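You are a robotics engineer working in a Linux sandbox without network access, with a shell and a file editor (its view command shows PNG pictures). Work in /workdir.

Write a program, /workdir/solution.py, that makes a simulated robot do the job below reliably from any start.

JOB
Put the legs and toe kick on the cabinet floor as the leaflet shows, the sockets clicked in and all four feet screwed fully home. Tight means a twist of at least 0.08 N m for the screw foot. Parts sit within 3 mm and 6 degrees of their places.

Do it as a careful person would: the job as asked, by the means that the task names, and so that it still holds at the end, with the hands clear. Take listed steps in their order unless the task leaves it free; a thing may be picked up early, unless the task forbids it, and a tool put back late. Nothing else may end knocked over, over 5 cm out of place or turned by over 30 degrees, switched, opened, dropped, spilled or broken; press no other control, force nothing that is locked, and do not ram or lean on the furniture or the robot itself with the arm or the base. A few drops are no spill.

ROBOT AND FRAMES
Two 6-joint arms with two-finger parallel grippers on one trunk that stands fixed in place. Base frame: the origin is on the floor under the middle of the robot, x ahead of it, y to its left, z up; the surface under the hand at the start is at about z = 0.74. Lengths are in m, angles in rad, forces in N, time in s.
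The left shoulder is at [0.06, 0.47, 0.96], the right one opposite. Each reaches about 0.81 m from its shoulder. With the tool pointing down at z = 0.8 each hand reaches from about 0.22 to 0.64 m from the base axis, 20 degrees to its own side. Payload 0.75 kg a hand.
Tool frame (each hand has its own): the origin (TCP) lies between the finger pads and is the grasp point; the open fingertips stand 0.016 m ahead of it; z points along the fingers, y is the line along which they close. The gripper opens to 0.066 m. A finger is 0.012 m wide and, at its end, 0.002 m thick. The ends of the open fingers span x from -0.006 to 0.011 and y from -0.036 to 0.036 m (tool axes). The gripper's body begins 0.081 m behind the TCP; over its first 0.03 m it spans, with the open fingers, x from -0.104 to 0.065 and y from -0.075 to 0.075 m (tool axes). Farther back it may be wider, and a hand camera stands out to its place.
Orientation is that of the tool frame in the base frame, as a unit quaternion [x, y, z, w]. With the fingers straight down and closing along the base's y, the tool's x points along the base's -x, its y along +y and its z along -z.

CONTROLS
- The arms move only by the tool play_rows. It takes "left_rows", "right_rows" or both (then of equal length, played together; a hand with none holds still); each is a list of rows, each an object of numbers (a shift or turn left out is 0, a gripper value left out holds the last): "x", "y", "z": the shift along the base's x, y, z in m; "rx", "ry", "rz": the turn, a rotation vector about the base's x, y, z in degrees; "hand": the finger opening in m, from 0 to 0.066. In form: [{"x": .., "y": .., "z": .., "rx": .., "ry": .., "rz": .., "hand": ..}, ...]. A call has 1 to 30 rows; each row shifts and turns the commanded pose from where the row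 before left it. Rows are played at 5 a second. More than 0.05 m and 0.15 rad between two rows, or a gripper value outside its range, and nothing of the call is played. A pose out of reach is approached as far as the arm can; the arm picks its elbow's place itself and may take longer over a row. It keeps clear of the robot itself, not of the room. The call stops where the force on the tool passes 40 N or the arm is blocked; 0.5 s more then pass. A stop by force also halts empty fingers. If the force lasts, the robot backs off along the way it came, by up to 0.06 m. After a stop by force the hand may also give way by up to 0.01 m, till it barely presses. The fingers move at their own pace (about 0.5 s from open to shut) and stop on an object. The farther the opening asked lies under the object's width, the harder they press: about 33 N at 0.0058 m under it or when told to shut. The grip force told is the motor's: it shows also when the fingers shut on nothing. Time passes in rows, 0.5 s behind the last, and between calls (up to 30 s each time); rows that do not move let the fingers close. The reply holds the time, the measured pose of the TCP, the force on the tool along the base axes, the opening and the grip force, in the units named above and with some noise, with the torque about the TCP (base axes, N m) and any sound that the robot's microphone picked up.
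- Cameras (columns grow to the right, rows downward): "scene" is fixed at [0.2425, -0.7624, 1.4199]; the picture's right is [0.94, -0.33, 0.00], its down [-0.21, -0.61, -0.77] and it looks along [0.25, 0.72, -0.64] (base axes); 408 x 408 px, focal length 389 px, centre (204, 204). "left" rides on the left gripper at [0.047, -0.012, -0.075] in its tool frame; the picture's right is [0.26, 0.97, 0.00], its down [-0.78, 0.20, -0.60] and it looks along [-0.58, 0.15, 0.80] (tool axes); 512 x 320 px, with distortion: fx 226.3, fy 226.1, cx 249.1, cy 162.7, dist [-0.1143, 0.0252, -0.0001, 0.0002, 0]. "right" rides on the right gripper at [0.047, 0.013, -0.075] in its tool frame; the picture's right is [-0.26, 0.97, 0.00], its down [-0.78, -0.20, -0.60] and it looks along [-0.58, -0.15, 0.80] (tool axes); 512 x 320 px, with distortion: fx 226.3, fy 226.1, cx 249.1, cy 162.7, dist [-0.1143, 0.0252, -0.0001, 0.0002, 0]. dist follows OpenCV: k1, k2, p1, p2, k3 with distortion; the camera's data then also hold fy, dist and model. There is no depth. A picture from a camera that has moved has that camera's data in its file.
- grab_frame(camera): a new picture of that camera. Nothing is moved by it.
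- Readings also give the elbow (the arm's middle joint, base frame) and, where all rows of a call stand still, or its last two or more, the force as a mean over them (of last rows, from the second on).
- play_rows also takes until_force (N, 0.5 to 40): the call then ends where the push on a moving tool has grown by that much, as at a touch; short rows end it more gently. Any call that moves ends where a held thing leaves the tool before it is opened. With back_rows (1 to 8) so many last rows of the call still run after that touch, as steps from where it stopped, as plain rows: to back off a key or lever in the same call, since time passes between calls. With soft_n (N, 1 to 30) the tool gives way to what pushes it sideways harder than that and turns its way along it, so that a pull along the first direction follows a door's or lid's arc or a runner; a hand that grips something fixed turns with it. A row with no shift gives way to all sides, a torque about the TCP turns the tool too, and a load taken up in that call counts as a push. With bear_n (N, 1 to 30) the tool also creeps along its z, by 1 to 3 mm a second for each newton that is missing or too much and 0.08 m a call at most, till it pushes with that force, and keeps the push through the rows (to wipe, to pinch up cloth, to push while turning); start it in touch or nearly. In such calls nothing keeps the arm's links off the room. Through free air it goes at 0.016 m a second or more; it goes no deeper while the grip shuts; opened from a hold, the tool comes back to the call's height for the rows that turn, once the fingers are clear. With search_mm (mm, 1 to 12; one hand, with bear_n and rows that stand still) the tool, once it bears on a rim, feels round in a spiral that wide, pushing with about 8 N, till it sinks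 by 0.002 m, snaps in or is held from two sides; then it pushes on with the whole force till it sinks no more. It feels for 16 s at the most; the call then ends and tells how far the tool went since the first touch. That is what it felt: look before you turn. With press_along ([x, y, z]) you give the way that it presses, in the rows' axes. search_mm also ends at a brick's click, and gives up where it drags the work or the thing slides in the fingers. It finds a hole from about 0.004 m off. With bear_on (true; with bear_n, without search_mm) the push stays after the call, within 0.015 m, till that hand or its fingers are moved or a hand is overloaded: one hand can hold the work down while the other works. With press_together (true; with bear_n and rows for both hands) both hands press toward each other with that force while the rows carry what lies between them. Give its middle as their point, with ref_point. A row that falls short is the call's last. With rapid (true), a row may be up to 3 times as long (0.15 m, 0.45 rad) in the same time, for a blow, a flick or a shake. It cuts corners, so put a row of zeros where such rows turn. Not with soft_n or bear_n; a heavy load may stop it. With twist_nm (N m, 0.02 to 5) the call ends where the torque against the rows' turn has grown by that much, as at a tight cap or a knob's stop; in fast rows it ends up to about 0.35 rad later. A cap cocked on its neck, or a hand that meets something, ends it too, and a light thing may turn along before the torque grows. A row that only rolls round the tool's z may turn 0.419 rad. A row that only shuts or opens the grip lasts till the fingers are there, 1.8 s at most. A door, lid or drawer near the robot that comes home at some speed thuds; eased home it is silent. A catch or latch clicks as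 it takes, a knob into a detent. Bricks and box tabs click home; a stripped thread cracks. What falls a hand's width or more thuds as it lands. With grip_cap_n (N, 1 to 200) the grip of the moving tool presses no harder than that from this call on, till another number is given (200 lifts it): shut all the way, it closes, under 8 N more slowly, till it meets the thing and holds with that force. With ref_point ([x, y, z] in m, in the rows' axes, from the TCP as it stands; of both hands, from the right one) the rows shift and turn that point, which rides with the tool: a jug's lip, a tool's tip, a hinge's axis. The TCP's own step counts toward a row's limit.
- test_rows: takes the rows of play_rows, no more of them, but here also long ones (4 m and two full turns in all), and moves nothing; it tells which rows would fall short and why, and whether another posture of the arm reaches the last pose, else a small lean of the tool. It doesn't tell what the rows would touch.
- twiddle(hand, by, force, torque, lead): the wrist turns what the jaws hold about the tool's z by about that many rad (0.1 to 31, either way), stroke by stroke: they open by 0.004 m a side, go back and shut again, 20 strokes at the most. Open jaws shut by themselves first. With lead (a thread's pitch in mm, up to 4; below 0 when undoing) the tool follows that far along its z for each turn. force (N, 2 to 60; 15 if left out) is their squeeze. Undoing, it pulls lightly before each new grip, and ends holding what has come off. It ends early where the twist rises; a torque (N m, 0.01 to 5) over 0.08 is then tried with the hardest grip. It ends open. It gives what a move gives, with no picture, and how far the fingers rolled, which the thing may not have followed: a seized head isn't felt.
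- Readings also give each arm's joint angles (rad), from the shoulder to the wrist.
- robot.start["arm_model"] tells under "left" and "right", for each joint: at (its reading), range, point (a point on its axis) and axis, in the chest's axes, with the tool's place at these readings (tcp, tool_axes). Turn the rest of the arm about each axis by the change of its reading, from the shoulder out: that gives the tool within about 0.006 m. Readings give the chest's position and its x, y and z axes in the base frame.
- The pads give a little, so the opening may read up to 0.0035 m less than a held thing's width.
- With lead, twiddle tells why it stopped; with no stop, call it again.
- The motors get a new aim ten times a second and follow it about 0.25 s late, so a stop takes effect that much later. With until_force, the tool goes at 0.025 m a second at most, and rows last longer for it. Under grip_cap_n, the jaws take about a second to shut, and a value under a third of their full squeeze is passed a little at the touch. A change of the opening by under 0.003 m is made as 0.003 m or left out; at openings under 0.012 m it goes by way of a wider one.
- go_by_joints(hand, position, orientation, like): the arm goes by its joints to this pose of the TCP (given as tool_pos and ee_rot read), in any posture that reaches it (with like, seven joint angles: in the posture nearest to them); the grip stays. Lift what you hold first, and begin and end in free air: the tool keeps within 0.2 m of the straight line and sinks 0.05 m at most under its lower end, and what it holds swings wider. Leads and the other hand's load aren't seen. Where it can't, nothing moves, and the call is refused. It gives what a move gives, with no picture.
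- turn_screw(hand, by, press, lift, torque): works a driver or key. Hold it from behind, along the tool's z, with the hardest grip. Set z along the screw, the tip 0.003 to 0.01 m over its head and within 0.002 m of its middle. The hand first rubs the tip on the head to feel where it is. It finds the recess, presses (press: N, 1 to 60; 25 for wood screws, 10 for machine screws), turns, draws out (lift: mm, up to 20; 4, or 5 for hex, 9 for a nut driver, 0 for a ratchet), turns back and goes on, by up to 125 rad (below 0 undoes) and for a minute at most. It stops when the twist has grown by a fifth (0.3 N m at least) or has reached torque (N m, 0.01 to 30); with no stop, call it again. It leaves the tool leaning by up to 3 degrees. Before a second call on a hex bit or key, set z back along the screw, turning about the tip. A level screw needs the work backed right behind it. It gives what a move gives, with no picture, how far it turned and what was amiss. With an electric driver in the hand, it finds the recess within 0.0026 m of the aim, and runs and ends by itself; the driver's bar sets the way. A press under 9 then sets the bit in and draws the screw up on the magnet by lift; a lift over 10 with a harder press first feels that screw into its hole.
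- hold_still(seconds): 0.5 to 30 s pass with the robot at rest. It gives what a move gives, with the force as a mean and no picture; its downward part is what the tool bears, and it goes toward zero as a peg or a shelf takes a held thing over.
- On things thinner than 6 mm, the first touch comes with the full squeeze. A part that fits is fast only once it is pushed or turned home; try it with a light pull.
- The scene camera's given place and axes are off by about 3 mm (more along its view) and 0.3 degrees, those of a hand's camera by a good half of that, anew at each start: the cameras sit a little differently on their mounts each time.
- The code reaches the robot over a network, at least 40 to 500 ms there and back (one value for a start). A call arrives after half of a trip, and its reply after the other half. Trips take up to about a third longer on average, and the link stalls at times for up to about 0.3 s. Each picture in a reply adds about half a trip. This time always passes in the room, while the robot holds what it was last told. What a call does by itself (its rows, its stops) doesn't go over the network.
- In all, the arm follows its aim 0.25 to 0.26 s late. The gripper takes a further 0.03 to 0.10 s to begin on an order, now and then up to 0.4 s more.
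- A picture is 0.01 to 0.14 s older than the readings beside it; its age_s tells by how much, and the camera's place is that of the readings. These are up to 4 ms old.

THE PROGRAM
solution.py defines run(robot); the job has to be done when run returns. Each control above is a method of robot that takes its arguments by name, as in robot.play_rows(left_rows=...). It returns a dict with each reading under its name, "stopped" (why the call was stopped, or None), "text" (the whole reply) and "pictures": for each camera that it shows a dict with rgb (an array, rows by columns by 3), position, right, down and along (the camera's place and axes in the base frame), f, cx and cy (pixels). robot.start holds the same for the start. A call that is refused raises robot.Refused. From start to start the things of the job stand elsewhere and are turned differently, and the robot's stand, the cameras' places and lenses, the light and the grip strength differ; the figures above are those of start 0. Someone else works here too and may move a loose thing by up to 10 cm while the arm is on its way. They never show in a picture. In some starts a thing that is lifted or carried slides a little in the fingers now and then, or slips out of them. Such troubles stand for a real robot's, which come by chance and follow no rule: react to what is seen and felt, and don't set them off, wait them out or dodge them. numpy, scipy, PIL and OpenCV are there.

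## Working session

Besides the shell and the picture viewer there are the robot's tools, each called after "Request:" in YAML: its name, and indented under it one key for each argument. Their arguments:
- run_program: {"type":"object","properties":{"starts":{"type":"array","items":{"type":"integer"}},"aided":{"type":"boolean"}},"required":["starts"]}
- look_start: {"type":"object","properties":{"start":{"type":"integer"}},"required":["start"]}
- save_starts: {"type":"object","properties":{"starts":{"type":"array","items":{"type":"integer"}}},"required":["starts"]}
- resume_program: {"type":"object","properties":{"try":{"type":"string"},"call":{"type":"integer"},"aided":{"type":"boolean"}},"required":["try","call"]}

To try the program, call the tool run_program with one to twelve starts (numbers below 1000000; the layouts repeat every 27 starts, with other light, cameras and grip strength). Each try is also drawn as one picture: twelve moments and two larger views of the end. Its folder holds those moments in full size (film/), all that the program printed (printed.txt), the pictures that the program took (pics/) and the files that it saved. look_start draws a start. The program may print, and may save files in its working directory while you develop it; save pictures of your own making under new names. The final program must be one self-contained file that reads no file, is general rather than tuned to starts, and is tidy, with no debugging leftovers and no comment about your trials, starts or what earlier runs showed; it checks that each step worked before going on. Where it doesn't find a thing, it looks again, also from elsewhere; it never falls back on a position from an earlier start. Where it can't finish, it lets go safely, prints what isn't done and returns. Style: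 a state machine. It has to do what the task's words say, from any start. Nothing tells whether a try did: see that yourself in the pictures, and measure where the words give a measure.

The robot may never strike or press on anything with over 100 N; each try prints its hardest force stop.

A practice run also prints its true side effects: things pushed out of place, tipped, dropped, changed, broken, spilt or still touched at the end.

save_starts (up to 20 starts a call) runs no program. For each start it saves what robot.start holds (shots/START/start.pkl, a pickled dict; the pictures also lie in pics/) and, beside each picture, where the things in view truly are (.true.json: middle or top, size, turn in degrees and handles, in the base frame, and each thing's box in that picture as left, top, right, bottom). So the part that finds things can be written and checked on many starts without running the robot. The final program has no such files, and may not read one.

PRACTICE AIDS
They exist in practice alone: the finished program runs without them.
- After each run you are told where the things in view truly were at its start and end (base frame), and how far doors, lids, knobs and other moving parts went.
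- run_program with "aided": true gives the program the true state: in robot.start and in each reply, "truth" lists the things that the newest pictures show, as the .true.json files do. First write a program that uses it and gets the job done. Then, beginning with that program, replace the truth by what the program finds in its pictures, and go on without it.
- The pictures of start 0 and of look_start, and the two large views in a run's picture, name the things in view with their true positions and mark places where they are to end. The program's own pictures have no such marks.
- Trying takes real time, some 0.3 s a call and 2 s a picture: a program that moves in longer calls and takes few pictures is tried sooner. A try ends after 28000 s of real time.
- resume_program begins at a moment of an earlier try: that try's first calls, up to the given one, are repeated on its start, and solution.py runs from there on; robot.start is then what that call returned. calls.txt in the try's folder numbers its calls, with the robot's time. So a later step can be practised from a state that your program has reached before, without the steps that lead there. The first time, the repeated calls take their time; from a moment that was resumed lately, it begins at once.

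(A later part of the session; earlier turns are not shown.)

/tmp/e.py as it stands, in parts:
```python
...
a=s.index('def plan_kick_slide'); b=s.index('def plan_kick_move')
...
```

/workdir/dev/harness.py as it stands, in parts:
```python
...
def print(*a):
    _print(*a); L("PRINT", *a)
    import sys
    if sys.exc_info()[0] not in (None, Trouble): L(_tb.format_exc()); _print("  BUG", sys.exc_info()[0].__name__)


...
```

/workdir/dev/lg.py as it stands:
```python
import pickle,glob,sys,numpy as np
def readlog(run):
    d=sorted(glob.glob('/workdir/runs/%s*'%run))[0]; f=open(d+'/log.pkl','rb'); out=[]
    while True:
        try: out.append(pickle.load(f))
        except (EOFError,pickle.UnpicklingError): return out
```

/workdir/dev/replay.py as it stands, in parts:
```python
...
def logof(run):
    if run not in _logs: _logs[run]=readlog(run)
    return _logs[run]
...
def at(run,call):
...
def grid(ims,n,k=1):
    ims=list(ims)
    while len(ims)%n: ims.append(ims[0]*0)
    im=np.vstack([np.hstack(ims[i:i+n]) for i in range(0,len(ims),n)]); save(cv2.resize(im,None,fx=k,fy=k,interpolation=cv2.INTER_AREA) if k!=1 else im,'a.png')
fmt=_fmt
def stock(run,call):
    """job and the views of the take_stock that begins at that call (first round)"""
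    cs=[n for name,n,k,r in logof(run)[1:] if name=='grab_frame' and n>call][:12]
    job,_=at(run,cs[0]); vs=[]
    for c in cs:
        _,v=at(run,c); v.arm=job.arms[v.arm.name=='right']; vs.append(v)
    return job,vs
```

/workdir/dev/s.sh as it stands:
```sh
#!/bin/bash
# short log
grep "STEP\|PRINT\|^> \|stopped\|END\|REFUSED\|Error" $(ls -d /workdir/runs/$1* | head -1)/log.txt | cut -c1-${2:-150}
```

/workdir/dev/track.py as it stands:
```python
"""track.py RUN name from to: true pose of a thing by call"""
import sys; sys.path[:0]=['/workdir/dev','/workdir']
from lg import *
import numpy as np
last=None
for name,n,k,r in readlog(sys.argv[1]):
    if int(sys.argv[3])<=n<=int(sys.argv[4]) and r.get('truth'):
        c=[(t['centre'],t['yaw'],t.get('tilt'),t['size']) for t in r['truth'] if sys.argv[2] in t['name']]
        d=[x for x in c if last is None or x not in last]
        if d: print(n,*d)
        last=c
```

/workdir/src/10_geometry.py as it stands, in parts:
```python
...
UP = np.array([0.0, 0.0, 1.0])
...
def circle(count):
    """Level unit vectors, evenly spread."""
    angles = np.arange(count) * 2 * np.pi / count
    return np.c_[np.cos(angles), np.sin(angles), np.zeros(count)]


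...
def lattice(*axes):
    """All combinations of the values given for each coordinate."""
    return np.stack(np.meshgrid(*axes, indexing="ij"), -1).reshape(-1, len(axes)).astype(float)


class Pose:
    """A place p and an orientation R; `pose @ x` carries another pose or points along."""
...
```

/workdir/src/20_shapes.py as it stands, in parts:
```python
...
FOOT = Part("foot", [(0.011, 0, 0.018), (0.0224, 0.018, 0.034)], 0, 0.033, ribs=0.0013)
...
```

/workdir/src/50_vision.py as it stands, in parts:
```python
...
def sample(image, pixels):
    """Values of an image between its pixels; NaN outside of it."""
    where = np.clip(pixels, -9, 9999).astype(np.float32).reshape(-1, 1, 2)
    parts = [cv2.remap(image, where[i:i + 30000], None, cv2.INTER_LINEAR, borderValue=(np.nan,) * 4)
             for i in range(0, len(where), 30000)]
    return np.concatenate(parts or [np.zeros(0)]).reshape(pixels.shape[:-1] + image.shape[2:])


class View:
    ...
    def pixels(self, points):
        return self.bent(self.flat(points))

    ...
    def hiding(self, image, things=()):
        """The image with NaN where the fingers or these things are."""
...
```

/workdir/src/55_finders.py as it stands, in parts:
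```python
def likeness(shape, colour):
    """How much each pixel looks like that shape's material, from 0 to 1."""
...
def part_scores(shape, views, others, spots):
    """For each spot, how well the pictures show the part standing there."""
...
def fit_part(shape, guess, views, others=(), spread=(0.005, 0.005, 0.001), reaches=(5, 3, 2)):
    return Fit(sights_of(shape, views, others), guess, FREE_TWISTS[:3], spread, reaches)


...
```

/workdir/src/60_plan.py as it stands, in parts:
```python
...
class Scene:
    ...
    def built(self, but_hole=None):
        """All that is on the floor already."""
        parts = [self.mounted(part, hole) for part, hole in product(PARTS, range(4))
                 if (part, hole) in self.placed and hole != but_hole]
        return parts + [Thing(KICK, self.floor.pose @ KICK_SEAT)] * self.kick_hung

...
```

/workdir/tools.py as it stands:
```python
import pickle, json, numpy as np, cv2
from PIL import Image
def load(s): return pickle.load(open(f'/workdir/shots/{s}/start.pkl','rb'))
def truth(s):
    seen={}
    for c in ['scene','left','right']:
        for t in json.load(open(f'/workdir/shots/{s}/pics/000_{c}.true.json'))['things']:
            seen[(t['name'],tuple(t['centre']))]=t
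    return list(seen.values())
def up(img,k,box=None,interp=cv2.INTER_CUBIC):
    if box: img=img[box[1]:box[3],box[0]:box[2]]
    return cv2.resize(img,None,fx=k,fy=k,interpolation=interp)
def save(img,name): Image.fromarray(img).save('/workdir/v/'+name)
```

Request:
run_program:
  starts: [16,18,19,20,21,22,23,25,27,31,32,42]
  aided: true

```text
start 16: the program ran to its end; ended at 2343 s after 928 calls; force stops 1, the hardest at 40 N; side effects: none; picture: runs/042_start16/film.png
truly, at the start (base frame, m): cabinet floor middle [0.426, -0.073, 0.749], turned -89.0 degrees; cabinet leg middle [0.476, 0.208, 0.782], turned 150.0 degrees; cabinet leg middle [0.486, 0.13, 0.782], turned -101.0 degrees; cabinet leg middle [0.745, -0.327, 0.782], turned 9.0 degrees; cabinet leg middle [0.444, -0.299, 0.782], turned -170.0 degrees; toe kick middle [0.621, -0.08, 0.781], turned -90.0 degrees; leg socket middle [0.301, 0.162, 0.76], turned -74.0 degrees; leg socket middle [0.453, 0.286, 0.76], turned 173.0 degrees; leg socket middle [0.393, 0.193, 0.76], turned -20.0 degrees; leg socket middle [0.604, 0.203, 0.76], turned -117.0 degrees; screw foot middle [0.324, -0.335, 0.757], turned 121.0 degrees; screw foot middle [0.317, -0.521, 0.757], turned -104.0 degrees; screw foot middle [0.419, -0.389, 0.757], turned -165.0 degrees; screw foot middle [0.55, -0.404, 0.757], turned 145.0 degrees
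truly, at the end (base frame, m): cabinet floor middle [0.357, -0.011, 0.749], turned -87.0 degrees; cabinet leg middle [0.432, 0.103, 0.806], turned 18.0 degrees; cabinet leg middle [0.302, 0.096, 0.806], turned -87.0 degrees; cabinet leg middle [0.312, -0.123, 0.806], turned -55.0 degrees; cabinet leg middle [0.442, -0.117, 0.806], turned 125.0 degrees; toe kick middle [0.297, -0.014, 0.799], turned -88.0 degrees; leg socket middle [0.302, 0.097, 0.768], turned -74.0 degrees; leg socket middle [0.432, 0.103, 0.768], turned 93.0 degrees; leg socket middle [0.312, -0.123, 0.768], turned -45.0 degrees; leg socket middle [0.442, -0.117, 0.768], turned -80.0 degrees; screw foot middle [0.312, -0.123, 0.847], turned -100.0 degrees; screw foot middle [0.297, -0.026, 0.782], turned -95.0 degrees; screw foot middle [0.442, -0.117, 0.847], turned 141.0 degrees; screw foot middle [0.35, -0.001, 0.777], turned 129.0 degrees
SOCKETS: the leg is not where it was
LEGS: the leg is not where it was
FEET: the foot is not where it was
FEET: the cabinet floor is not where it was
FEET: a foot is not found
FEET: a foot is not found
troubles 6 calls 928

start 18: the program ran to its end; ended at 1663 s after 807 calls; force stops 0; side effects: none; picture: runs/042_start18/film.png
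truly, at the start (base frame, m): cabinet floor middle [0.421, -0.095, 0.749], turned -96.0 degrees; cabinet leg middle [0.511, 0.138, 0.782], turned -60.0 degrees; cabinet leg middle [0.543, 0.303, 0.782], turned 114.0 degrees; cabinet leg middle [0.604, -0.237, 0.782], turned -16.0 degrees; cabinet leg middle [0.5, -0.46, 0.782], turned 83.0 degrees; toe kick middle [0.662, 0.181, 0.781], turned -107.0 degrees; leg socket middle [0.326, 0.115, 0.76], turned -88.0 degrees; leg socket middle [0.324, 0.251, 0.76], turned -80.0 degrees; leg socket middle [0.43, 0.194, 0.76], turned -89.0 degrees; leg socket middle [0.417, 0.343, 0.76], turned -101.0 degrees; screw foot middle [0.612, -0.405, 0.757], turned -60.0 degrees; screw foot middle [0.348, -0.406, 0.757], turned 26.0 degrees; screw foot middle [0.335, -0.332, 0.757], turned -84.0 degrees; screw foot middle [0.6, -0.315, 0.757], turned -106.0 degrees
truly, at the end (base frame, m): cabinet floor middle [0.362, -0.03, 0.749], turned -89.0 degrees; cabinet leg middle [0.44, 0.081, 0.806], turned 164.0 degrees; cabinet leg middle [0.31, 0.078, 0.806], turned 44.0 degrees; cabinet leg middle [0.314, -0.141, 0.806], turned -114.0 degrees; cabinet leg middle [0.444, -0.139, 0.806], turned 151.0 degrees; toe kick middle [0.301, -0.031, 0.799], turned -89.0 degrees; leg socket middle [0.31, 0.079, 0.768], turned -97.0 degrees; leg socket middle [0.444, -0.139, 0.768], turned -33.0 degrees; leg socket middle [0.314, -0.141, 0.768], turned -105.0 degrees; leg socket middle [0.44, 0.081, 0.768], turned 160.0 degrees; screw foot middle [0.44, 0.081, 0.847], turned 124.0 degrees; screw foot middle [0.31, 0.078, 0.847], turned -32.0 degrees; screw foot middle [0.314, -0.141, 0.847], turned 91.0 degrees; screw foot middle [0.444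, -0.139, 0.847], turned -55.0 degrees
SOCKETS: the socket is not where it was
troubles 1 calls 807

start 19: the program ran to its end; ended at 1786 s after 817 calls; force stops 0; side effects: none; picture: runs/042_start19/film.png
truly, at the start (base frame, m): cabinet floor middle [0.391, -0.079, 0.749], turned -90.0 degrees; cabinet leg middle [0.6, 0.202, 0.782], turned -173.0 degrees; cabinet leg middle [0.378, 0.123, 0.782], turned 19.0 degrees; cabinet leg middle [0.296, -0.3, 0.782], turned 14.0 degrees; cabinet leg middle [0.343, -0.415, 0.782], turned -9.0 degrees; toe kick middle [0.621, -0.08, 0.781], turned -90.0 degrees; leg socket middle [0.317, 0.218, 0.76], turned 163.0 degrees; leg socket middle [0.365, 0.386, 0.76], turned -151.0 degrees; leg socket middle [0.509, 0.144, 0.76], turned 143.0 degrees; leg socket middle [0.462, 0.275, 0.76], turned -79.0 degrees; screw foot middle [0.472, -0.334, 0.757], turned 50.0 degrees; screw foot middle [0.39, -0.29, 0.757], turned 101.0 degrees; screw foot middle [0.539, -0.447, 0.757], turned -80.0 degrees; screw foot middle [0.555, -0.311, 0.757], turned 133.0 degrees
truly, at the end (base frame, m): cabinet floor middle [0.357, -0.019, 0.749], turned -89.0 degrees; cabinet leg middle [0.304, 0.09, 0.806], turned 69.0 degrees; cabinet leg middle [0.435, 0.092, 0.806], turned -89.0 degrees; cabinet leg middle [0.309, -0.13, 0.806], turned -39.0 degrees; cabinet leg middle [0.439, -0.128, 0.806], turned 50.0 degrees; toe kick middle [0.296, -0.02, 0.799], turned -89.0 degrees; leg socket middle [0.304, 0.09, 0.768], turned 151.0 degrees; leg socket middle [0.434, 0.092, 0.768], turned 104.0 degrees; leg socket middle [0.309, -0.13, 0.768], turned 101.0 degrees; leg socket middle [0.439, -0.128, 0.768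], turned -50.0 degrees; screw foot middle [0.439, -0.128, 0.847], turned 102.0 degrees; screw foot middle [0.309, -0.13, 0.847], turned 49.0 degrees; screw foot middle [0.435, 0.092, 0.847], turned 108.0 degrees; screw foot middle [0.304, 0.09, 0.847], turned -22.0 degrees
FEET: the foot is not where it was
troubles 1 calls 817

start 20: the program ran to its end; ended at 1654 s after 786 calls; force stops 0; side effects: none; picture: runs/042_start20/film.png
truly, at the start (base frame, m): cabinet floor middle [0.42, -0.08, 0.749], turned -90.0 degrees; cabinet leg middle [0.537, 0.221, 0.782], turned 95.0 degrees; cabinet leg middle [0.6, -0.289, 0.782], turned -64.0 degrees; cabinet leg middle [0.321, -0.312, 0.782], turned -26.0 degrees; toe kick middle [0.621, -0.08, 0.781], turned -90.0 degrees; leg socket middle [0.348, 0.152, 0.76], turned 84.0 degrees; leg socket middle [0.36, 0.277, 0.76], turned -54.0 degrees; leg socket middle [0.497, 0.148, 0.76], turned -149.0 degrees; leg socket middle [0.648, 0.195, 0.76], turned 171.0 degrees; screw foot middle [0.401, -0.364, 0.757], turned 14.0 degrees; screw foot middle [0.311, -0.509, 0.757], turned 80.0 degrees; screw foot middle [0.414, -0.293, 0.757], turned 6.0 degrees; screw foot middle [0.528, -0.323, 0.757], turned 134.0 degrees
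truly, at the end (base frame, m): cabinet floor middle [0.357, -0.014, 0.749], turned -88.0 degrees; cabinet leg middle [0.302, 0.093, 0.806], turned -115.0 degrees; cabinet leg middle [0.432, 0.098, 0.806], turned -50.0 degrees; cabinet leg middle [0.441, -0.121, 0.806], turned -36.0 degrees; cabinet leg middle [0.312, -0.126, 0.806], turned -43.0 degrees; toe kick middle [0.296, -0.017, 0.799], turned -88.0 degrees; leg socket middle [0.302, 0.093, 0.768], turned 108.0 degrees; leg socket middle [0.432, 0.099, 0.768], turned -139.0 degrees; leg socket middle [0.311, -0.126, 0.768], turned 140.0 degrees; leg socket middle [0.441, -0.121, 0.768], turned -131.0 degrees; screw foot middle [0.312, -0.126, 0.847], turned -34.0 degrees; screw foot middle [0.432, 0.098, 0.847], turned -82.0 degrees; screw foot middle [0.441, -0.121, 0.847], turned 42.0 degrees; screw foot middle [0.302, 0.093, 0.847], turned 9.0 degrees
SOCKETS: the socket is not where it was
troubles 1 calls 786

start 21: the program ran to its end; ended at 1768 s after 644 calls; force stops 0; side effects: none; picture: runs/042_start21/film.png
truly, at the start (base frame, m): cabinet floor middle [0.344, -0.004, 0.749], turned -87.0 degrees; cabinet leg middle [0.447, 0.191, 0.782], turned -106.0 degrees; cabinet leg middle [0.503, 0.282, 0.782], turned -101.0 degrees; cabinet leg middle [0.312, -0.362, 0.782], turned -136.0 degrees; cabinet leg middle [0.365, -0.218, 0.782], turned -129.0 degrees; toe kick middle [0.611, -0.042, 0.781], turned 93.0 degrees; leg socket middle [0.297, 0.418, 0.76], turned 98.0 degrees; leg socket middle [0.289, 0.217, 0.76], turned 23.0 degrees; leg socket middle [0.4, 0.394, 0.76], turned 96.0 degrees; leg socket middle [0.533, 0.188, 0.76], turned 108.0 degrees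; screw foot middle [0.455, -0.214, 0.757], turned 82.0 degrees; screw foot middle [0.411, -0.302, 0.757], turned -63.0 degrees; screw foot middle [0.645, -0.254, 0.757], turned 107.0 degrees; screw foot middle [0.432, -0.412, 0.757], turned -94.0 degrees
truly, at the end (base frame, m): cabinet floor middle [0.341, -0.004, 0.749], turned -87.0 degrees; cabinet leg middle [0.414, 0.11, 0.806], turned 169.0 degrees; cabinet leg middle [0.284, 0.103, 0.806], turned -138.0 degrees; cabinet leg middle [0.426, -0.109, 0.806], turned -41.0 degrees; cabinet leg middle [0.297, -0.116, 0.806], turned -98.0 degrees; toe kick middle [0.524, 0.31, 0.758], turned 90.0 degrees; leg socket middle [0.426, -0.11, 0.768], turned 90.0 degrees; leg socket middle [0.285, 0.103, 0.768], turned 14.0 degrees; leg socket middle [0.297, -0.117, 0.768], turned 44.0 degrees; leg socket middle [0.414, 0.11, 0.768], turned 19.0 degrees; screw foot middle [0.455, -0.214, 0.757], turned 82.0 degrees; screw foot middle [0.411, -0.302, 0.757], turned -63.0 degrees; screw foot middle [0.645, -0.254, 0.757], turned 107.0 degrees; screw foot middle [0.432, -0.412, 0.757], turned -94.0 degrees
KICK: the toe kick slipped out of the left hand
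KICK: the toe kick is not found
KICK: the toe kick is not found
KICK: the toe kick is not found
KICK: the toe kick is not found
KICK: the toe kick is not found
troubles 6 calls 644

start 22: the program ran to its end; ended at 1730 s after 774 calls; force stops 0; side effects: none; picture: runs/042_start22/film.png
truly, at the start (base frame, m): cabinet floor middle [0.413, -0.048, 0.749], turned -94.0 degrees; cabinet leg middle [0.446, 0.236, 0.782], turned 66.0 degrees; cabinet leg middle [0.304, 0.197, 0.782], turned -88.0 degrees; cabinet leg middle [0.452, -0.521, 0.782], turned -148.0 degrees; cabinet leg middle [0.502, -0.255, 0.782], turned 54.0 degrees; toe kick middle [0.621, -0.08, 0.781], turned -90.0 degrees; leg socket middle [0.538, 0.317, 0.76], turned -127.0 degrees; leg socket middle [0.355, 0.338, 0.76], turned 165.0 degrees; leg socket middle [0.447, 0.308, 0.76], turned -106.0 degrees; leg socket middle [0.523, 0.224, 0.76], turned -84.0 degrees; screw foot middle [0.451, -0.326, 0.757], turned 11.0 degrees; screw foot middle [0.377, -0.405, 0.757], turned -70.0 degrees; screw foot middle [0.603, -0.298, 0.757], turned -117.0 degrees; screw foot middle [0.311, -0.254, 0.757], turned 67.0 degrees
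truly, at the end (base frame, m): cabinet floor middle [0.358, -0.009, 0.749], turned -88.0 degrees; cabinet leg middle [0.434, 0.103, 0.806], turned -78.0 degrees; cabinet leg middle [0.304, 0.098, 0.806], turned -109.0 degrees; cabinet leg middle [0.312, -0.121, 0.806], turned 153.0 degrees; cabinet leg middle [0.442, -0.117, 0.806], turned 102.0 degrees; toe kick middle [0.297, -0.011, 0.799], turned -88.0 degrees; leg socket middle [0.442, -0.117, 0.768], turned -114.0 degrees; leg socket middle [0.434, 0.103, 0.768], turned 70.0 degrees; leg socket middle [0.312, -0.121, 0.768], turned -93.0 degrees; leg socket middle [0.304, 0.099, 0.768], turned -115.0 degrees; screw foot middle [0.442, -0.117, 0.847], turned 62.0 degrees; screw foot middle [0.434, 0.103, 0.847], turned 104.0 degrees; screw foot middle [0.304, 0.098, 0.847], turned -152.0 degrees; screw foot middle [0.312, -0.121, 0.847], turned -79.0 degrees
troubles 0 calls 774

start 23: the program ran to its end; ended at 1964 s after 857 calls; force stops 2, the hardest at 40 N; side effects: none; picture: runs/042_start23/film.png
truly, at the start (base frame, m): cabinet floor middle [0.399, -0.019, 0.749], turned -94.0 degrees; cabinet leg middle [0.508, 0.326, 0.782], turned -126.0 degrees; cabinet leg middle [0.641, 0.3, 0.782], turned -31.0 degrees; cabinet leg middle [0.661, -0.276, 0.782], turned 48.0 degrees; cabinet leg middle [0.56, -0.293, 0.782], turned 93.0 degrees; toe kick middle [0.621, 0.02, 0.781], turned -90.0 degrees; leg socket middle [0.617, 0.374, 0.76], turned 118.0 degrees; leg socket middle [0.324, 0.357, 0.76], turned -159.0 degrees; leg socket middle [0.519, 0.23, 0.76], turned -93.0 degrees; leg socket middle [0.519, 0.439, 0.76], turned -74.0 degrees; screw foot middle [0.356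, -0.301, 0.757], turned 127.0 degrees; screw foot middle [0.506, -0.376, 0.757], turned 133.0 degrees; screw foot middle [0.6, -0.182, 0.757], turned -175.0 degrees; screw foot middle [0.489, -0.254, 0.757], turned -44.0 degrees
truly, at the end (base frame, m): cabinet floor middle [0.383, -0.003, 0.749], turned -94.0 degrees; cabinet leg middle [0.47, 0.101, 0.806], turned 41.0 degrees; cabinet leg middle [0.34, 0.11, 0.806], turned 114.0 degrees; cabinet leg middle [0.326, -0.109, 0.806], turned 77.0 degrees; cabinet leg middle [0.455, -0.118, 0.806], turned 166.0 degrees; toe kick middle [0.322, 0.001, 0.799], turned -94.0 degrees; leg socket middle [0.455, -0.118, 0.768], turned 154.0 degrees; leg socket middle [0.325, -0.109, 0.768], turned 153.0 degrees; leg socket middle [0.34, 0.11, 0.768], turned -132.0 degrees; leg socket middle [0.47, 0.102, 0.768], turned 166.0 degrees; screw foot middle [0.326, -0.109, 0.847], turned 141.0 degrees; screw foot middle [0.47, 0.101, 0.847], turned -91.0 degrees; screw foot middle [0.34, 0.11, 0.847], turned 133.0 degrees; screw foot middle [0.455, -0.118, 0.847], turned 19.0 degrees
troubles 0 calls 857

start 25: the program ran to its end; ended at 1949 s after 940 calls; force stops 1, the hardest at 40 N; side effects: none; picture: runs/042_start25/film.png
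truly, at the start (base frame, m): cabinet floor middle [0.412, -0.08, 0.749], turned -2.0 degrees; cabinet leg middle [0.659, 0.268, 0.782], turned -163.0 degrees; cabinet leg middle [0.462, 0.268, 0.782], turned -83.0 degrees; cabinet leg middle [0.606, -0.232, 0.782], turned 54.0 degrees; cabinet leg middle [0.569, -0.431, 0.782], turned -22.0 degrees; toe kick middle [0.621, -0.03, 0.781], turned -90.0 degrees; leg socket middle [0.572, 0.223, 0.76], turned 34.0 degrees; leg socket middle [0.403, 0.385, 0.76], turned -169.0 degrees; leg socket middle [0.363, 0.272, 0.76], turned -121.0 degrees; leg socket middle [0.391, 0.11, 0.76], turned 117.0 degrees; screw foot middle [0.32, -0.3, 0.757], turned 47.0 degrees; screw foot middle [0.312, -0.4, 0.757], turned 97.0 degrees; screw foot middle [0.501, -0.297, 0.757], turned 114.0 degrees; screw foot middle [0.581, -0.319, 0.757], turned -31.0 degrees
truly, at the end (base frame, m): cabinet floor middle [0.371, -0.028, 0.749], turned -77.0 degrees; cabinet leg middle [0.298, 0.068, 0.806], turned -94.0 degrees; cabinet leg middle [0.425, 0.097, 0.806], turned 140.0 degrees; cabinet leg middle [0.346, -0.146, 0.806], turned -87.0 degrees; cabinet leg middle [0.473, -0.118, 0.806], turned -82.0 degrees; toe kick middle [0.312, -0.042, 0.799], turned -77.0 degrees; leg socket middle [0.346, -0.147, 0.768], turned 35.0 degrees; leg socket middle [0.473, -0.118, 0.768], turned -153.0 degrees; leg socket middle [0.298, 0.068, 0.768], turned 103.0 degrees; leg socket middle [0.425, 0.097, 0.768], turned 42.0 degrees; screw foot middle [0.346, -0.146, 0.847], turned -120.0 degrees; screw foot middle [0.425, 0.097, 0.847], turned -86.0 degrees; screw foot middle [0.473, -0.118, 0.847], turned 38.0 degrees; screw foot middle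 [0.298, 0.068, 0.847], turned 62.0 degrees
KICK: the toe kick slipped out of the right hand
troubles 1 calls 940

start 27: the program ran to its end; ended at 1767 s after 853 calls; force stops 0; side effects: none; picture: runs/042_start27/film.png
truly, at the start (base frame, m): cabinet floor middle [0.408, 0.037, 0.749], turned -101.0 degrees; cabinet leg middle [0.629, 0.429, 0.782], turned -72.0 degrees; cabinet leg middle [0.471, 0.452, 0.782], turned -34.0 degrees; cabinet leg middle [0.721, -0.281, 0.782], turned -111.0 degrees; cabinet leg middle [0.453, -0.429, 0.782], turned 62.0 degrees; toe kick middle [0.617, 0.027, 0.781], turned 88.0 degrees; leg socket middle [0.403, 0.329, 0.76], turned 139.0 degrees; leg socket middle [0.627, 0.292, 0.76], turned 30.0 degrees; leg socket middle [0.302, 0.388, 0.76], turned -102.0 degrees; leg socket middle [0.511, 0.27, 0.76], turned -166.0 degrees; screw foot middle [0.532, -0.268, 0.757], turned -169.0 degrees; screw foot middle [0.332, -0.361, 0.757], turned -41.0 degrees; screw foot middle [0.413, -0.222, 0.757], turned -118.0 degrees; screw foot middle [0.329, -0.244, 0.757], turned -93.0 degrees
truly, at the end (base frame, m): cabinet floor middle [0.375, 0.034, 0.749], turned -102.0 degrees; cabinet leg middle [0.477, 0.125, 0.806], turned 30.0 degrees; cabinet leg middle [0.35, 0.152, 0.806], turned -144.0 degrees; cabinet leg middle [0.304, -0.063, 0.806], turned -92.0 degrees; cabinet leg middle [0.431, -0.09, 0.806], turned 124.0 degrees; toe kick middle [0.316, 0.046, 0.799], turned -102.0 degrees; leg socket middle [0.35, 0.152, 0.768], turned 86.0 degrees; leg socket middle [0.304, -0.063, 0.768], turned -24.0 degrees; leg socket middle [0.431, -0.09, 0.768], turned -103.0 degrees; leg socket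 middle [0.477, 0.125, 0.768], turned 68.0 degrees; screw foot middle [0.35, 0.152, 0.847], turned 99.0 degrees; screw foot middle [0.477, 0.125, 0.847], turned 33.0 degrees; screw foot middle [0.431, -0.09, 0.847], turned -83.0 degrees; screw foot middle [0.304, -0.063, 0.847], turned -96.0 degrees
SOCKETS: the socket is not where it was
troubles 1 calls 853

start 31: the program ran to its end; ended at 2069 s after 872 calls; force stops 0; side effects: none; picture: runs/042_start31/film.png
truly, at the start (base frame, m): cabinet floor middle [0.411, -0.057, 0.749], turned 4.0 degrees; cabinet leg middle [0.471, 0.178, 0.782], turned -131.0 degrees; cabinet leg middle [0.484, 0.243, 0.782], turned -170.0 degrees; cabinet leg middle [0.344, -0.248, 0.782], turned 98.0 degrees; cabinet leg middle [0.689, -0.353, 0.782], turned 166.0 degrees; toe kick middle [0.629, -0.038, 0.781], turned 92.0 degrees; leg socket middle [0.62, 0.177, 0.76], turned 66.0 degrees; leg socket middle [0.368, 0.321, 0.76], turned -92.0 degrees; leg socket middle [0.587, 0.421, 0.76], turned 137.0 degrees; leg socket middle [0.341, 0.226, 0.76], turned 145.0 degrees; screw foot middle [0.46, -0.286, 0.757], turned 143.0 degrees; screw foot middle [0.282, -0.38, 0.757], turned -111.0 degrees; screw foot middle [0.592, -0.441, 0.757], turned 141.0 degrees; screw foot middle [0.388, -0.416, 0.757], turned 73.0 degrees
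truly, at the end (base frame, m): cabinet floor middle [0.349, -0.021, 0.749], turned -88.0 degrees; cabinet leg middle [0.426, 0.092, 0.806], turned 41.0 degrees; cabinet leg middle [0.296, 0.087, 0.806], turned 8.0 degrees; cabinet leg middle [0.303, -0.132, 0.806], turned -11.0 degrees; cabinet leg middle [0.433, -0.128, 0.806], turned -125.0 degrees; toe kick middle [0.288, -0.022, 0.799], turned -88.0 degrees; leg socket middle [0.295, 0.088, 0.768], turned -66.0 degrees; leg socket middle [0.302, -0.132, 0.768], turned -123.0 degrees; leg socket middle [0.432, -0.128, 0.768], turned 134.0 degrees; leg socket middle [0.425, 0.092, 0.768], turned 62.0 degrees; screw foot middle [0.433, -0.128, 0.847], turned -162.0 degrees; screw foot middle [0.303, -0.132, 0.847], turned 112.0 degrees; screw foot middle [0.426, 0.092, 0.847], turned -112.0 degrees; screw foot middle [0.296, 0.087, 0.847], turned -96.0 degrees
troubles 0 calls 872

start 32: the program ran to its end; ended at 1568 s after 762 calls; force stops 0; side effects: none; picture: runs/042_start32/film.png
truly, at the start (base frame, m): cabinet floor middle [0.417, -0.014, 0.749], turned -86.0 degrees; cabinet leg middle [0.422, 0.308, 0.782], turned 30.0 degrees; cabinet leg middle [0.542, 0.266, 0.782], turned 139.0 degrees; cabinet leg middle [0.447, -0.251, 0.782], turned 45.0 degrees; cabinet leg middle [0.538, -0.222, 0.782], turned 164.0 degrees; toe kick middle [0.621, 0.02, 0.781], turned -90.0 degrees; leg socket middle [0.618, 0.293, 0.76], turned -111.0 degrees; leg socket middle [0.408, 0.395, 0.76], turned -91.0 degrees; leg socket middle [0.578, 0.446, 0.76], turned -56.0 degrees; leg socket middle [0.459, 0.222, 0.76], turned 122.0 degrees; screw foot middle [0.642, -0.258, 0.757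], turned 109.0 degrees; screw foot middle [0.617, -0.341, 0.757], turned -69.0 degrees; screw foot middle [0.36, -0.319, 0.757], turned 20.0 degrees; screw foot middle [0.35, -0.237, 0.757], turned 18.0 degrees
truly, at the end (base frame, m): cabinet floor middle [0.367, 0.0, 0.749], turned -87.0 degrees; cabinet leg middle [0.312, 0.107, 0.806], turned 166.0 degrees; cabinet leg middle [0.442, 0.114, 0.806], turned -81.0 degrees; cabinet leg middle [0.323, -0.113, 0.806], turned 67.0 degrees; cabinet leg middle [0.453, -0.106, 0.806], turned -164.0 degrees; toe kick middle [0.307, -0.003, 0.799], turned -87.0 degrees; leg socket middle [0.323, -0.113, 0.768], turned -152.0 degrees; leg socket middle [0.441, 0.114, 0.768], turned -166.0 degrees; leg socket middle [0.453, -0.106, 0.768], turned -59.0 degrees; leg socket middle [0.312, 0.107, 0.768], turned 85.0 degrees; screw foot middle [0.312, 0.107, 0.847], turned -4.0 degrees; screw foot middle [0.442, 0.114, 0.847], turned -164.0 degrees; screw foot middle [0.453, -0.106, 0.847], turned 53.0 degrees; screw foot middle [0.323, -0.113, 0.847], turned -15.0 degrees
troubles 0 calls 762

start 42: the program ran to its end; ended at 1709 s after 851 calls; force stops 1, the hardest at 40 N; side effects: none; picture: runs/042_start42/film.png
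truly, at the start (base frame, m): cabinet floor middle [0.47, -0.055, 0.749], turned -101.0 degrees; cabinet leg middle [0.484, 0.177, 0.782], turned -70.0 degrees; cabinet leg middle [0.435, 0.387, 0.782], turned -122.0 degrees; cabinet leg middle [0.491, -0.401, 0.782], turned 106.0 degrees; cabinet leg middle [0.534, -0.339, 0.782], turned 173.0 degrees; toe kick middle [0.671, -0.08, 0.781], turned -90.0 degrees; leg socket middle [0.338, 0.27, 0.76], turned 72.0 degrees; leg socket middle [0.511, 0.249, 0.76], turned 102.0 degrees; leg socket middle [0.618, 0.195, 0.76], turned -130.0 degrees; leg socket middle [0.669, 0.28, 0.76], turned -92.0 degrees; screw foot middle [0.389, -0.296, 0.757], turned -80.0 degrees; screw foot middle [0.622, -0.373, 0.757], turned 14.0 degrees; screw foot middle [0.404, -0.386, 0.757], turned 157.0 degrees; screw foot middle [0.699, -0.333, 0.757], turned -113.0 degrees
truly, at the end (base frame, m): cabinet floor middle [0.382, -0.013, 0.749], turned -93.0 degrees; cabinet leg middle [0.467, 0.093, 0.806], turned 143.0 degrees; cabinet leg middle [0.337, 0.099, 0.806], turned 25.0 degrees; cabinet leg middle [0.327, -0.121, 0.806], turned 74.0 degrees; cabinet leg middle [0.457, -0.127, 0.806], turned 63.0 degrees; toe kick middle [0.321, -0.011, 0.799], turned -93.0 degrees; leg socket middle [0.467, 0.093, 0.768], turned -11.0 degrees; leg socket middle [0.337, 0.099, 0.768], turned 119.0 degrees; leg socket middle [0.327, -0.121, 0.768], turned -165.0 degrees; leg socket middle [0.456, -0.127, 0.768], turned -72.0 degrees; screw foot middle [0.457, -0.127, 0.847], turned 157.0 degrees; screw foot middle [0.467, 0.093, 0.847], turned 149.0 degrees; screw foot middle [0.327, -0.121, 0.847], turned 119.0 degrees; screw foot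 middle [0.337, 0.099, 0.847], turned -39.0 degrees
troubles 0 calls 851
```

```bash
cd /workdir; bash dev/s.sh 042_start16 | sed -n '/STEP FEET/,$p' | head -70; python dev/track.py 042_start16 "foot" 500 930 | cut -c1-150 | tail -42
```

```text
STEP FEET call 517 t1249 cpu24
> pick R foot@<[ 327.  -331.1  740.7] y0.0 l0.0> <[ 327.  -331.1  773.7] y-152.3 l0.0> #517
> insert R 1 #524
STEP FEET call 537 t1288 cpu24
> screw R 1 #537
    #590 t1392 r 20 {'bear_n': 21, 'twist_nm': 0.1} p [ 316.8 -128.6  863.1] F [3.5 5.2 3.7] M [-33.  27. -11.] o46.4 stopped in row 10 (right hand): 
STEP FEET call 598 t1410 cpu25
> pick R foot@<[ 422.9 -384.8  739.6] y0.0 l0.0> <[ 422.9 -384.8  772.6] y-166.6 l0.0> #598
> insert R 3 #605
STEP FEET call 619 t1450 cpu25
> screw R 3 #619
    #672 t1551 r 20 {'bear_n': 21, 'twist_nm': 0.1} p [ 443.6 -121.5  861.7] F [1.7 2.4 0.9] M [ 5. -7. -1.] o45.8 stopped in row 7 (right hand): the 
STEP FEET call 680 t1567 cpu25
> pick R foot@<[ 552.4 -398.2  740. ] y0.0 l0.0> <[ 552.4 -398.2  773. ] y-171.5 l0.0> #680
> set_down R <[330.  10. 791.] y-164.3 l0.0> <[330.  10. 758.] y0.0 l0.0> #690
STEP FEET call 699 t1606 cpu26
> pick L foot@<[330.  10. 758.] y0.0 l0.0> <[330.  10. 791.] y-179.7 l0.0> #699
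PRINT FEET: the foot is not where it was
STEP RECOVER call 703 t1621 cpu26
> take_stock #707
STEP FEET call 766 t1831 cpu29
> pick R foot@<[ 321.6 -516.2  739.2] y0.0 l0.0> <[ 321.6 -516.2  772.2] y170.4 l0.0> #766
> set_down R <[330.  10. 791.] y-179.3 l0.0> <[330.  10. 758.] y0.0 l0.0> #774
  #778 t1868 r 6  p [339.4  10.3 818.1] F [ -6.4 -11.7  -2.2] M [ 47. -11.   2.] o46.1 stopped in row 6 (right hand): the force on the tool passed its
STEP FEET call 781 t1873 cpu29
> pick L foot@<[330.  10. 758.] y0.0 l0.0> <[330.  10. 791.] y-179.7 l0.0> #781
> insert L 0 #796
PRINT FEET: the cabinet floor is not where it was
STEP RECOVER call 798 t1910 cpu29
> set_down L <[348.4   9.3 792.4] y-179.7 l0.0> <[348.4   9.3 759.4] y0.0 l0.0> #799
> take_stock #806
STEP FEET call 866 t2132 cpu32
PRINT FEET: a foot is not found
STEP RECOVER call 866 t2132 cpu32
> take_stock #868
STEP FEET call 928 t2343 cpu35
PRINT FEET: a foot is not found
STEP RECOVER call 928 t2343 cpu35
END call 928 t2343 cpu35
661 ([0.441, -0.119, 0.847], -143.0, 0, [0.048, 0.048, 0.034])
663 ([0.441, -0.118, 0.847], -143.0, 0, [0.048, 0.048, 0.034])
670 ([0.441, -0.119, 0.847], -143.0, 1, [0.048, 0.048, 0.034])
671 ([0.441, -0.12, 0.847], -143.0, 1, [0.048, 0.048, 0.034])
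672 ([0.44, -0.119, 0.847], 174.0, 1, [0.048, 0.048, 0.034])
674 ([0.44, -0.119, 0.847], 141.0, 0, [0.048, 0.048, 0.034])
675 ([0.312, -0.123, 0.847], -100.0, 0, [0.048, 0.048, 0.034]) ([0.442, -0.118, 0.847], 141.0, 1, [0.048, 0.048, 0.034])
676 ([0.442, -0.117, 0.847], 141.0, 0, [0.048, 0.048, 0.034])
689 ([0.55, -0.405, 0.757], 145.0, 0, [0.048, 0.048, 0.034])
690 ([0.547, -0.406, 0.772], 145.0, 1, [0.048, 0.048, 0.034])
691 ([0.328, 0.001, 0.907], 152.0, 0, [0.048, 0.048, 0.034])
692 ([0.331, 0.008, 0.801], 152.0, 1, [0.048, 0.048, 0.034])
694 ([0.33, 0.006, 0.782], 153.0, 0, [0.048, 0.048, 0.034])
695 ([0.331, 0.008, 0.778], 152.0, 1, [0.048, 0.048, 0.034])
696 ([0.331, 0.009, 0.775], 152.0, 0, [0.048, 0.048, 0.034])
697 ([0.332, 0.008, 0.775], 152.0, 1, [0.048, 0.048, 0.034])
698 ([0.332, 0.008, 0.775], 152.0, 0, [0.048, 0.048, 0.034])
709 ([0.317, -0.521, 0.757], -104.0, 0, [0.048, 0.048, 0.034])
730 ([0.317, -0.521, 0.757], -104.0, 0, [0.048, 0.048, 0.034])
743 ([0.317, -0.521, 0.757], -104.0, 0, [0.048, 0.048, 0.034])
770 ([0.317, -0.521, 0.757], -104.0, 0, [0.048, 0.048, 0.034])
773 ([0.316, -0.522, 0.757], -105.0, 0, [0.048, 0.048, 0.034])
774 ([0.314, -0.522, 0.774], -105.0, 1, [0.048, 0.048, 0.034])
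775 ([0.43, -0.152, 0.918], -101.0, 1, [0.048, 0.048, 0.034])
776 ([0.331, 0.007, 0.809], -98.0, 0, [0.048, 0.048, 0.034]) ([0.332, 0.009, 0.775], 152.0, 0, [0.048, 0.048, 0.034])
777 ([0.331, 0.008, 0.809], -98.0, 0, [0.048, 0.048, 0.034])
778 ([0.337, 0.014, 0.809], -98.0, 2, [0.048, 0.048, 0.034]) ([0.338, 0.016, 0.775], 152.0, 0, [0.048, 0.048, 0.034])
779 ([0.335, 0.007, 0.809], -98.0, 3, [0.048, 0.048, 0.034]) ([0.336, 0.01, 0.775], 152.0, 3, [0.048, 0.048, 0.034])
780 ([0.335, 0.01, 0.809], -98.0, 0, [0.048, 0.048, 0.034]) ([0.336, 0.011, 0.775], 152.0, 0, [0.048, 0.048, 0.034])
795 ([0.334, 0.006, 0.809], -98.0, 1, [0.048, 0.048, 0.034]) ([0.334, 0.007, 0.775], 151.0, 1, [0.048, 0.048, 0.034])
796 ([0.333, 0.006, 0.825], -98.0, 0, [0.048, 0.048, 0.034]) ([0.334, 0.007, 0.791], 151.0, 0, [0.048, 0.048, 0.034])
797 ([0.288, 0.103, 0.918], -109.0, 0, [0.048, 0.048, 0.034]) ([0.289, 0.104, 0.884], 140.0, 0, [0.048, 0.048, 0.034])
799 ([0.289, 0.102, 0.938], -109.0, 1, [0.048, 0.048, 0.034]) ([0.29, 0.103, 0.904], 140.0, 1, [0.048, 0.048, 0.034])
800 ([0.332, 0.002, 0.833], -98.0, 1, [0.048, 0.048, 0.034]) ([0.333, 0.002, 0.799], 152.0, 1, [0.048, 0.048, 0.034])
802 ([0.297, -0.021, 0.782], -97.0, 90, [0.048, 0.048, 0.034]) ([0.354, 0.005, 0.792], 147.0, 34, [0.048, 0.048, 0.034])
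803 ([0.311, -0.123, 0.847], -100.0, 1, [0.048, 0.048, 0.034]) ([0.297, -0.026, 0.782], -97.0, 90, [0.048, 0.048, 0.034]) ([0.351, 0.004, 0.793], 147.
804 ([0.309, -0.123, 0.848], -100.0, 2, [0.048, 0.048, 0.034]) ([0.35, -0.001, 0.777], 129.0, 54, [0.048, 0.048, 0.034])
805 ([0.312, -0.123, 0.847], -100.0, 0, [0.048, 0.048, 0.034]) ([0.297, -0.026, 0.782], -95.0, 90, [0.048, 0.048, 0.034])
843 ([0.297, -0.026, 0.782], -95.0, 90, [0.048, 0.048, 0.034])
849 ([0.297, -0.026, 0.782], -95.0, 90, [0.048, 0.048, 0.034])
905 ([0.297, -0.026, 0.782], -95.0, 90, [0.048, 0.048, 0.034])
911 ([0.297, -0.026, 0.782], -95.0, 90, [0.048, 0.048, 0.034])
```

```bash
cd /workdir; sed -n '/STEP FEET call 699/,/STEP FEET call 766/p' runs/042_start16/log.txt | grep -v "^ *#" | cut -c1-150; cat > /tmp/d.py <<'EOF'
exec(open('/workdir/dev/replay.py').read())
ims=[]
for name,n,k,r in logof('042_start16')[1:]:
    if name=='grab_frame' and 699<=n<=715:
        job,v=at('042_start16',n); print(n)
        sc=job.scene
        im=v.hiding(v.colour[...,0],sc.built())
        base=(255*np.clip(v.colour/2.6,0,1)**.6).astype(np.uint8); base[np.isnan(im)]=base[np.isnan(im)]*[.6,.6,1]
        ims.append(base); ims.append(np.dstack([(255*likeness(FOOT,v.colour)).astype(np.uint8)]*3))
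grid(ims[:8],2,1.2)
EOF
python /tmp/d.py
```

```text
STEP FEET call 699 t1606 cpu26
> pick L foot@<[330.  10. 758.] y0.0 l0.0> <[330.  10. 791.] y-179.7 l0.0> #699
PRINT FEET: the foot is not where it was
STEP RECOVER call 703 t1621 cpu26
> take_stock #707
  > read_scene [12] #735
    =fit_part#735 <[431.2 107.1 760.9] y0.0 l0.0> share 0.53 n 300
    =fit_part#735 <[ 312.9 -118.4  830.4] y0.0 l0.0> share 0.58 n 72
    =fit_part#735 <[ 443.1 -113.   829.4] y0.0 l0.0> share 0.72 n 173
    =fit_part#735 <[ 321.1 -516.6  738.5] y0.0 l0.0> share 0.78 n 97
    = False
  > read_scene [22] #766
    =fit_part#766 <[303.1 100.  760.3] y0.0 l0.0> share 0.39 n 162
    =fit_part#766 <[431.5 107.2 760.7] y0.0 l0.0> share 0.53 n 523
    =fit_part#766 <[ 312.4 -119.   831.4] y0.0 l0.0> share 0.75 n 135
    =fit_part#766 <[ 443.  -112.9  829.8] y0.0 l0.0> share 0.65 n 294
    =fit_part#766 <[ 321.6 -516.2  739.2] y0.0 l0.0> share 0.76 n 151
    = False
STEP FEET call 766 t1831 cpu29
703
709
711
713
715
```

View /workdir/v/a.png

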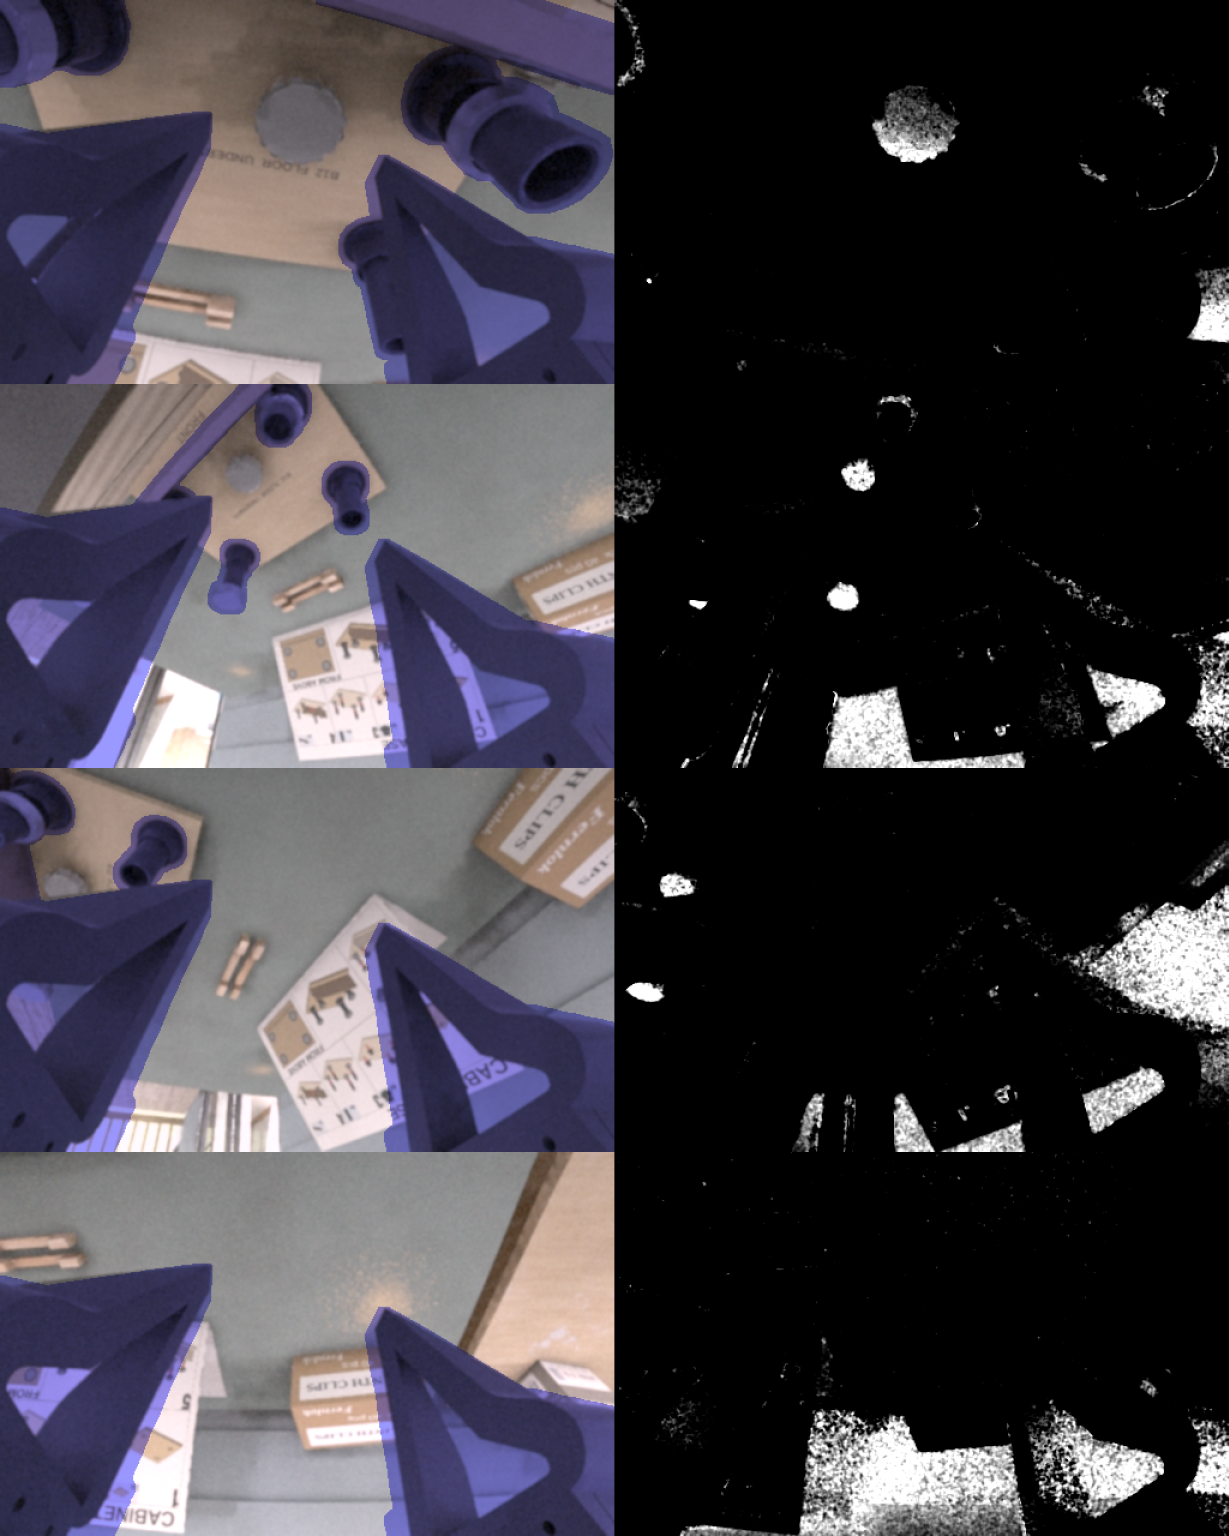

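```bash
cd /workdir; cat > /tmp/d.py <<'EOF'
exec(open('/workdir/dev/replay.py').read())
np.set_printoptions(precision=2)
job,v=at('042_start16',703); sc=job.scene
P=np.array([.333,.013,.758]); top=P+.034*UP+np.vstack([circle(8)*.012,[0,0,0]])
c=sample(v.colour,v.pixels(top)); print(np.c_[c[:,1],c[:,0]/(c[:,1]+.01),c[:,2]/(c[:,1]+.01)].T)
spots=P+lattice(*[np.arange(-0.024, 0.025, 0.002)] * 2, [0]); s=part_scores(FOOT,[v],sc.built(),spots); print(s.max(),spots[s.argmax()]*1e3)
f=fit_part(FOOT,Pose(P),[v],sc.built()); print(fmt(f))
job,vs=stock('042_start16',707); sc=job.scene
for v in vs:
    c=sample(v.hiding(v.colour,sc.built()),v.pixels(top)); s=part_scores(FOOT,[v],sc.built(),spots)
    print(v.n,v.arm.name,np.nanmean(np.c_[c[:,1],c[:,0]/(c[:,1]+.01),c[:,2]/(c[:,1]+.01)],0),np.isnan(c[:,0]).sum(),'%.2f'%s.max())
s=part_scores(FOOT,vs,sc.built(),spots); print(s.max(),spots[s.argmax()]*1e3, fmt(fit_part(FOOT,Pose(P),vs,sc.built())))
print([a.mat for a in job.arms])
EOF
python /tmp/d.py 2>&1 | grep -v Warn
```

```text
  print(v.n,v.arm.name,np.nanmean(np.c_[c[:,1],c[:,0]/(c[:,1]+.01),c[:,2]/(c[:,1]+.01)],0),np.isnan(c[:,0]).sum(),'%.2f'%s.max())
[[0.61 0.56 0.52 0.5  0.54 0.52 0.53 0.55 0.54]
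 [1.06 1.06 1.06 1.09 1.07 1.07 1.02 1.07 1.05]
 [1.08 1.08 1.05 1.06 1.08 1.07 1.05 1.08 1.06]]
0.1345453720799259 [337.  17. 758.]
<[331.91  12.32 756.66] y0.0 l0.0> share 0.85 n 49
709 left [0.72 1.07 1.08] 0 0.27
711 left [0.73 1.08 1.07] 2 0.37
713 left [nan nan nan] 9 0.00
715 left [nan nan nan] 9 0.00
717 left [nan nan nan] 9 0.00
720 left [nan nan nan] 9 0.00
724 right [0.82 1.08 1.07] 0 0.34
726 right [nan nan nan] 9 0.00
728 right [nan nan nan] 9 0.00
730 right [nan nan nan] 9 0.00
732 right [nan nan nan] 9 0.00
735 right [nan nan nan] 9 0.00
0.3150475931285945 [331.  11. 758.] <[332.07  12.03 757.19] y0.0 l0.0> share 0.73 n 144
[array([79.36, 90.53, 86.94], dtype=float32), array([79.02, 89.84, 84.86], dtype=float32)]
```

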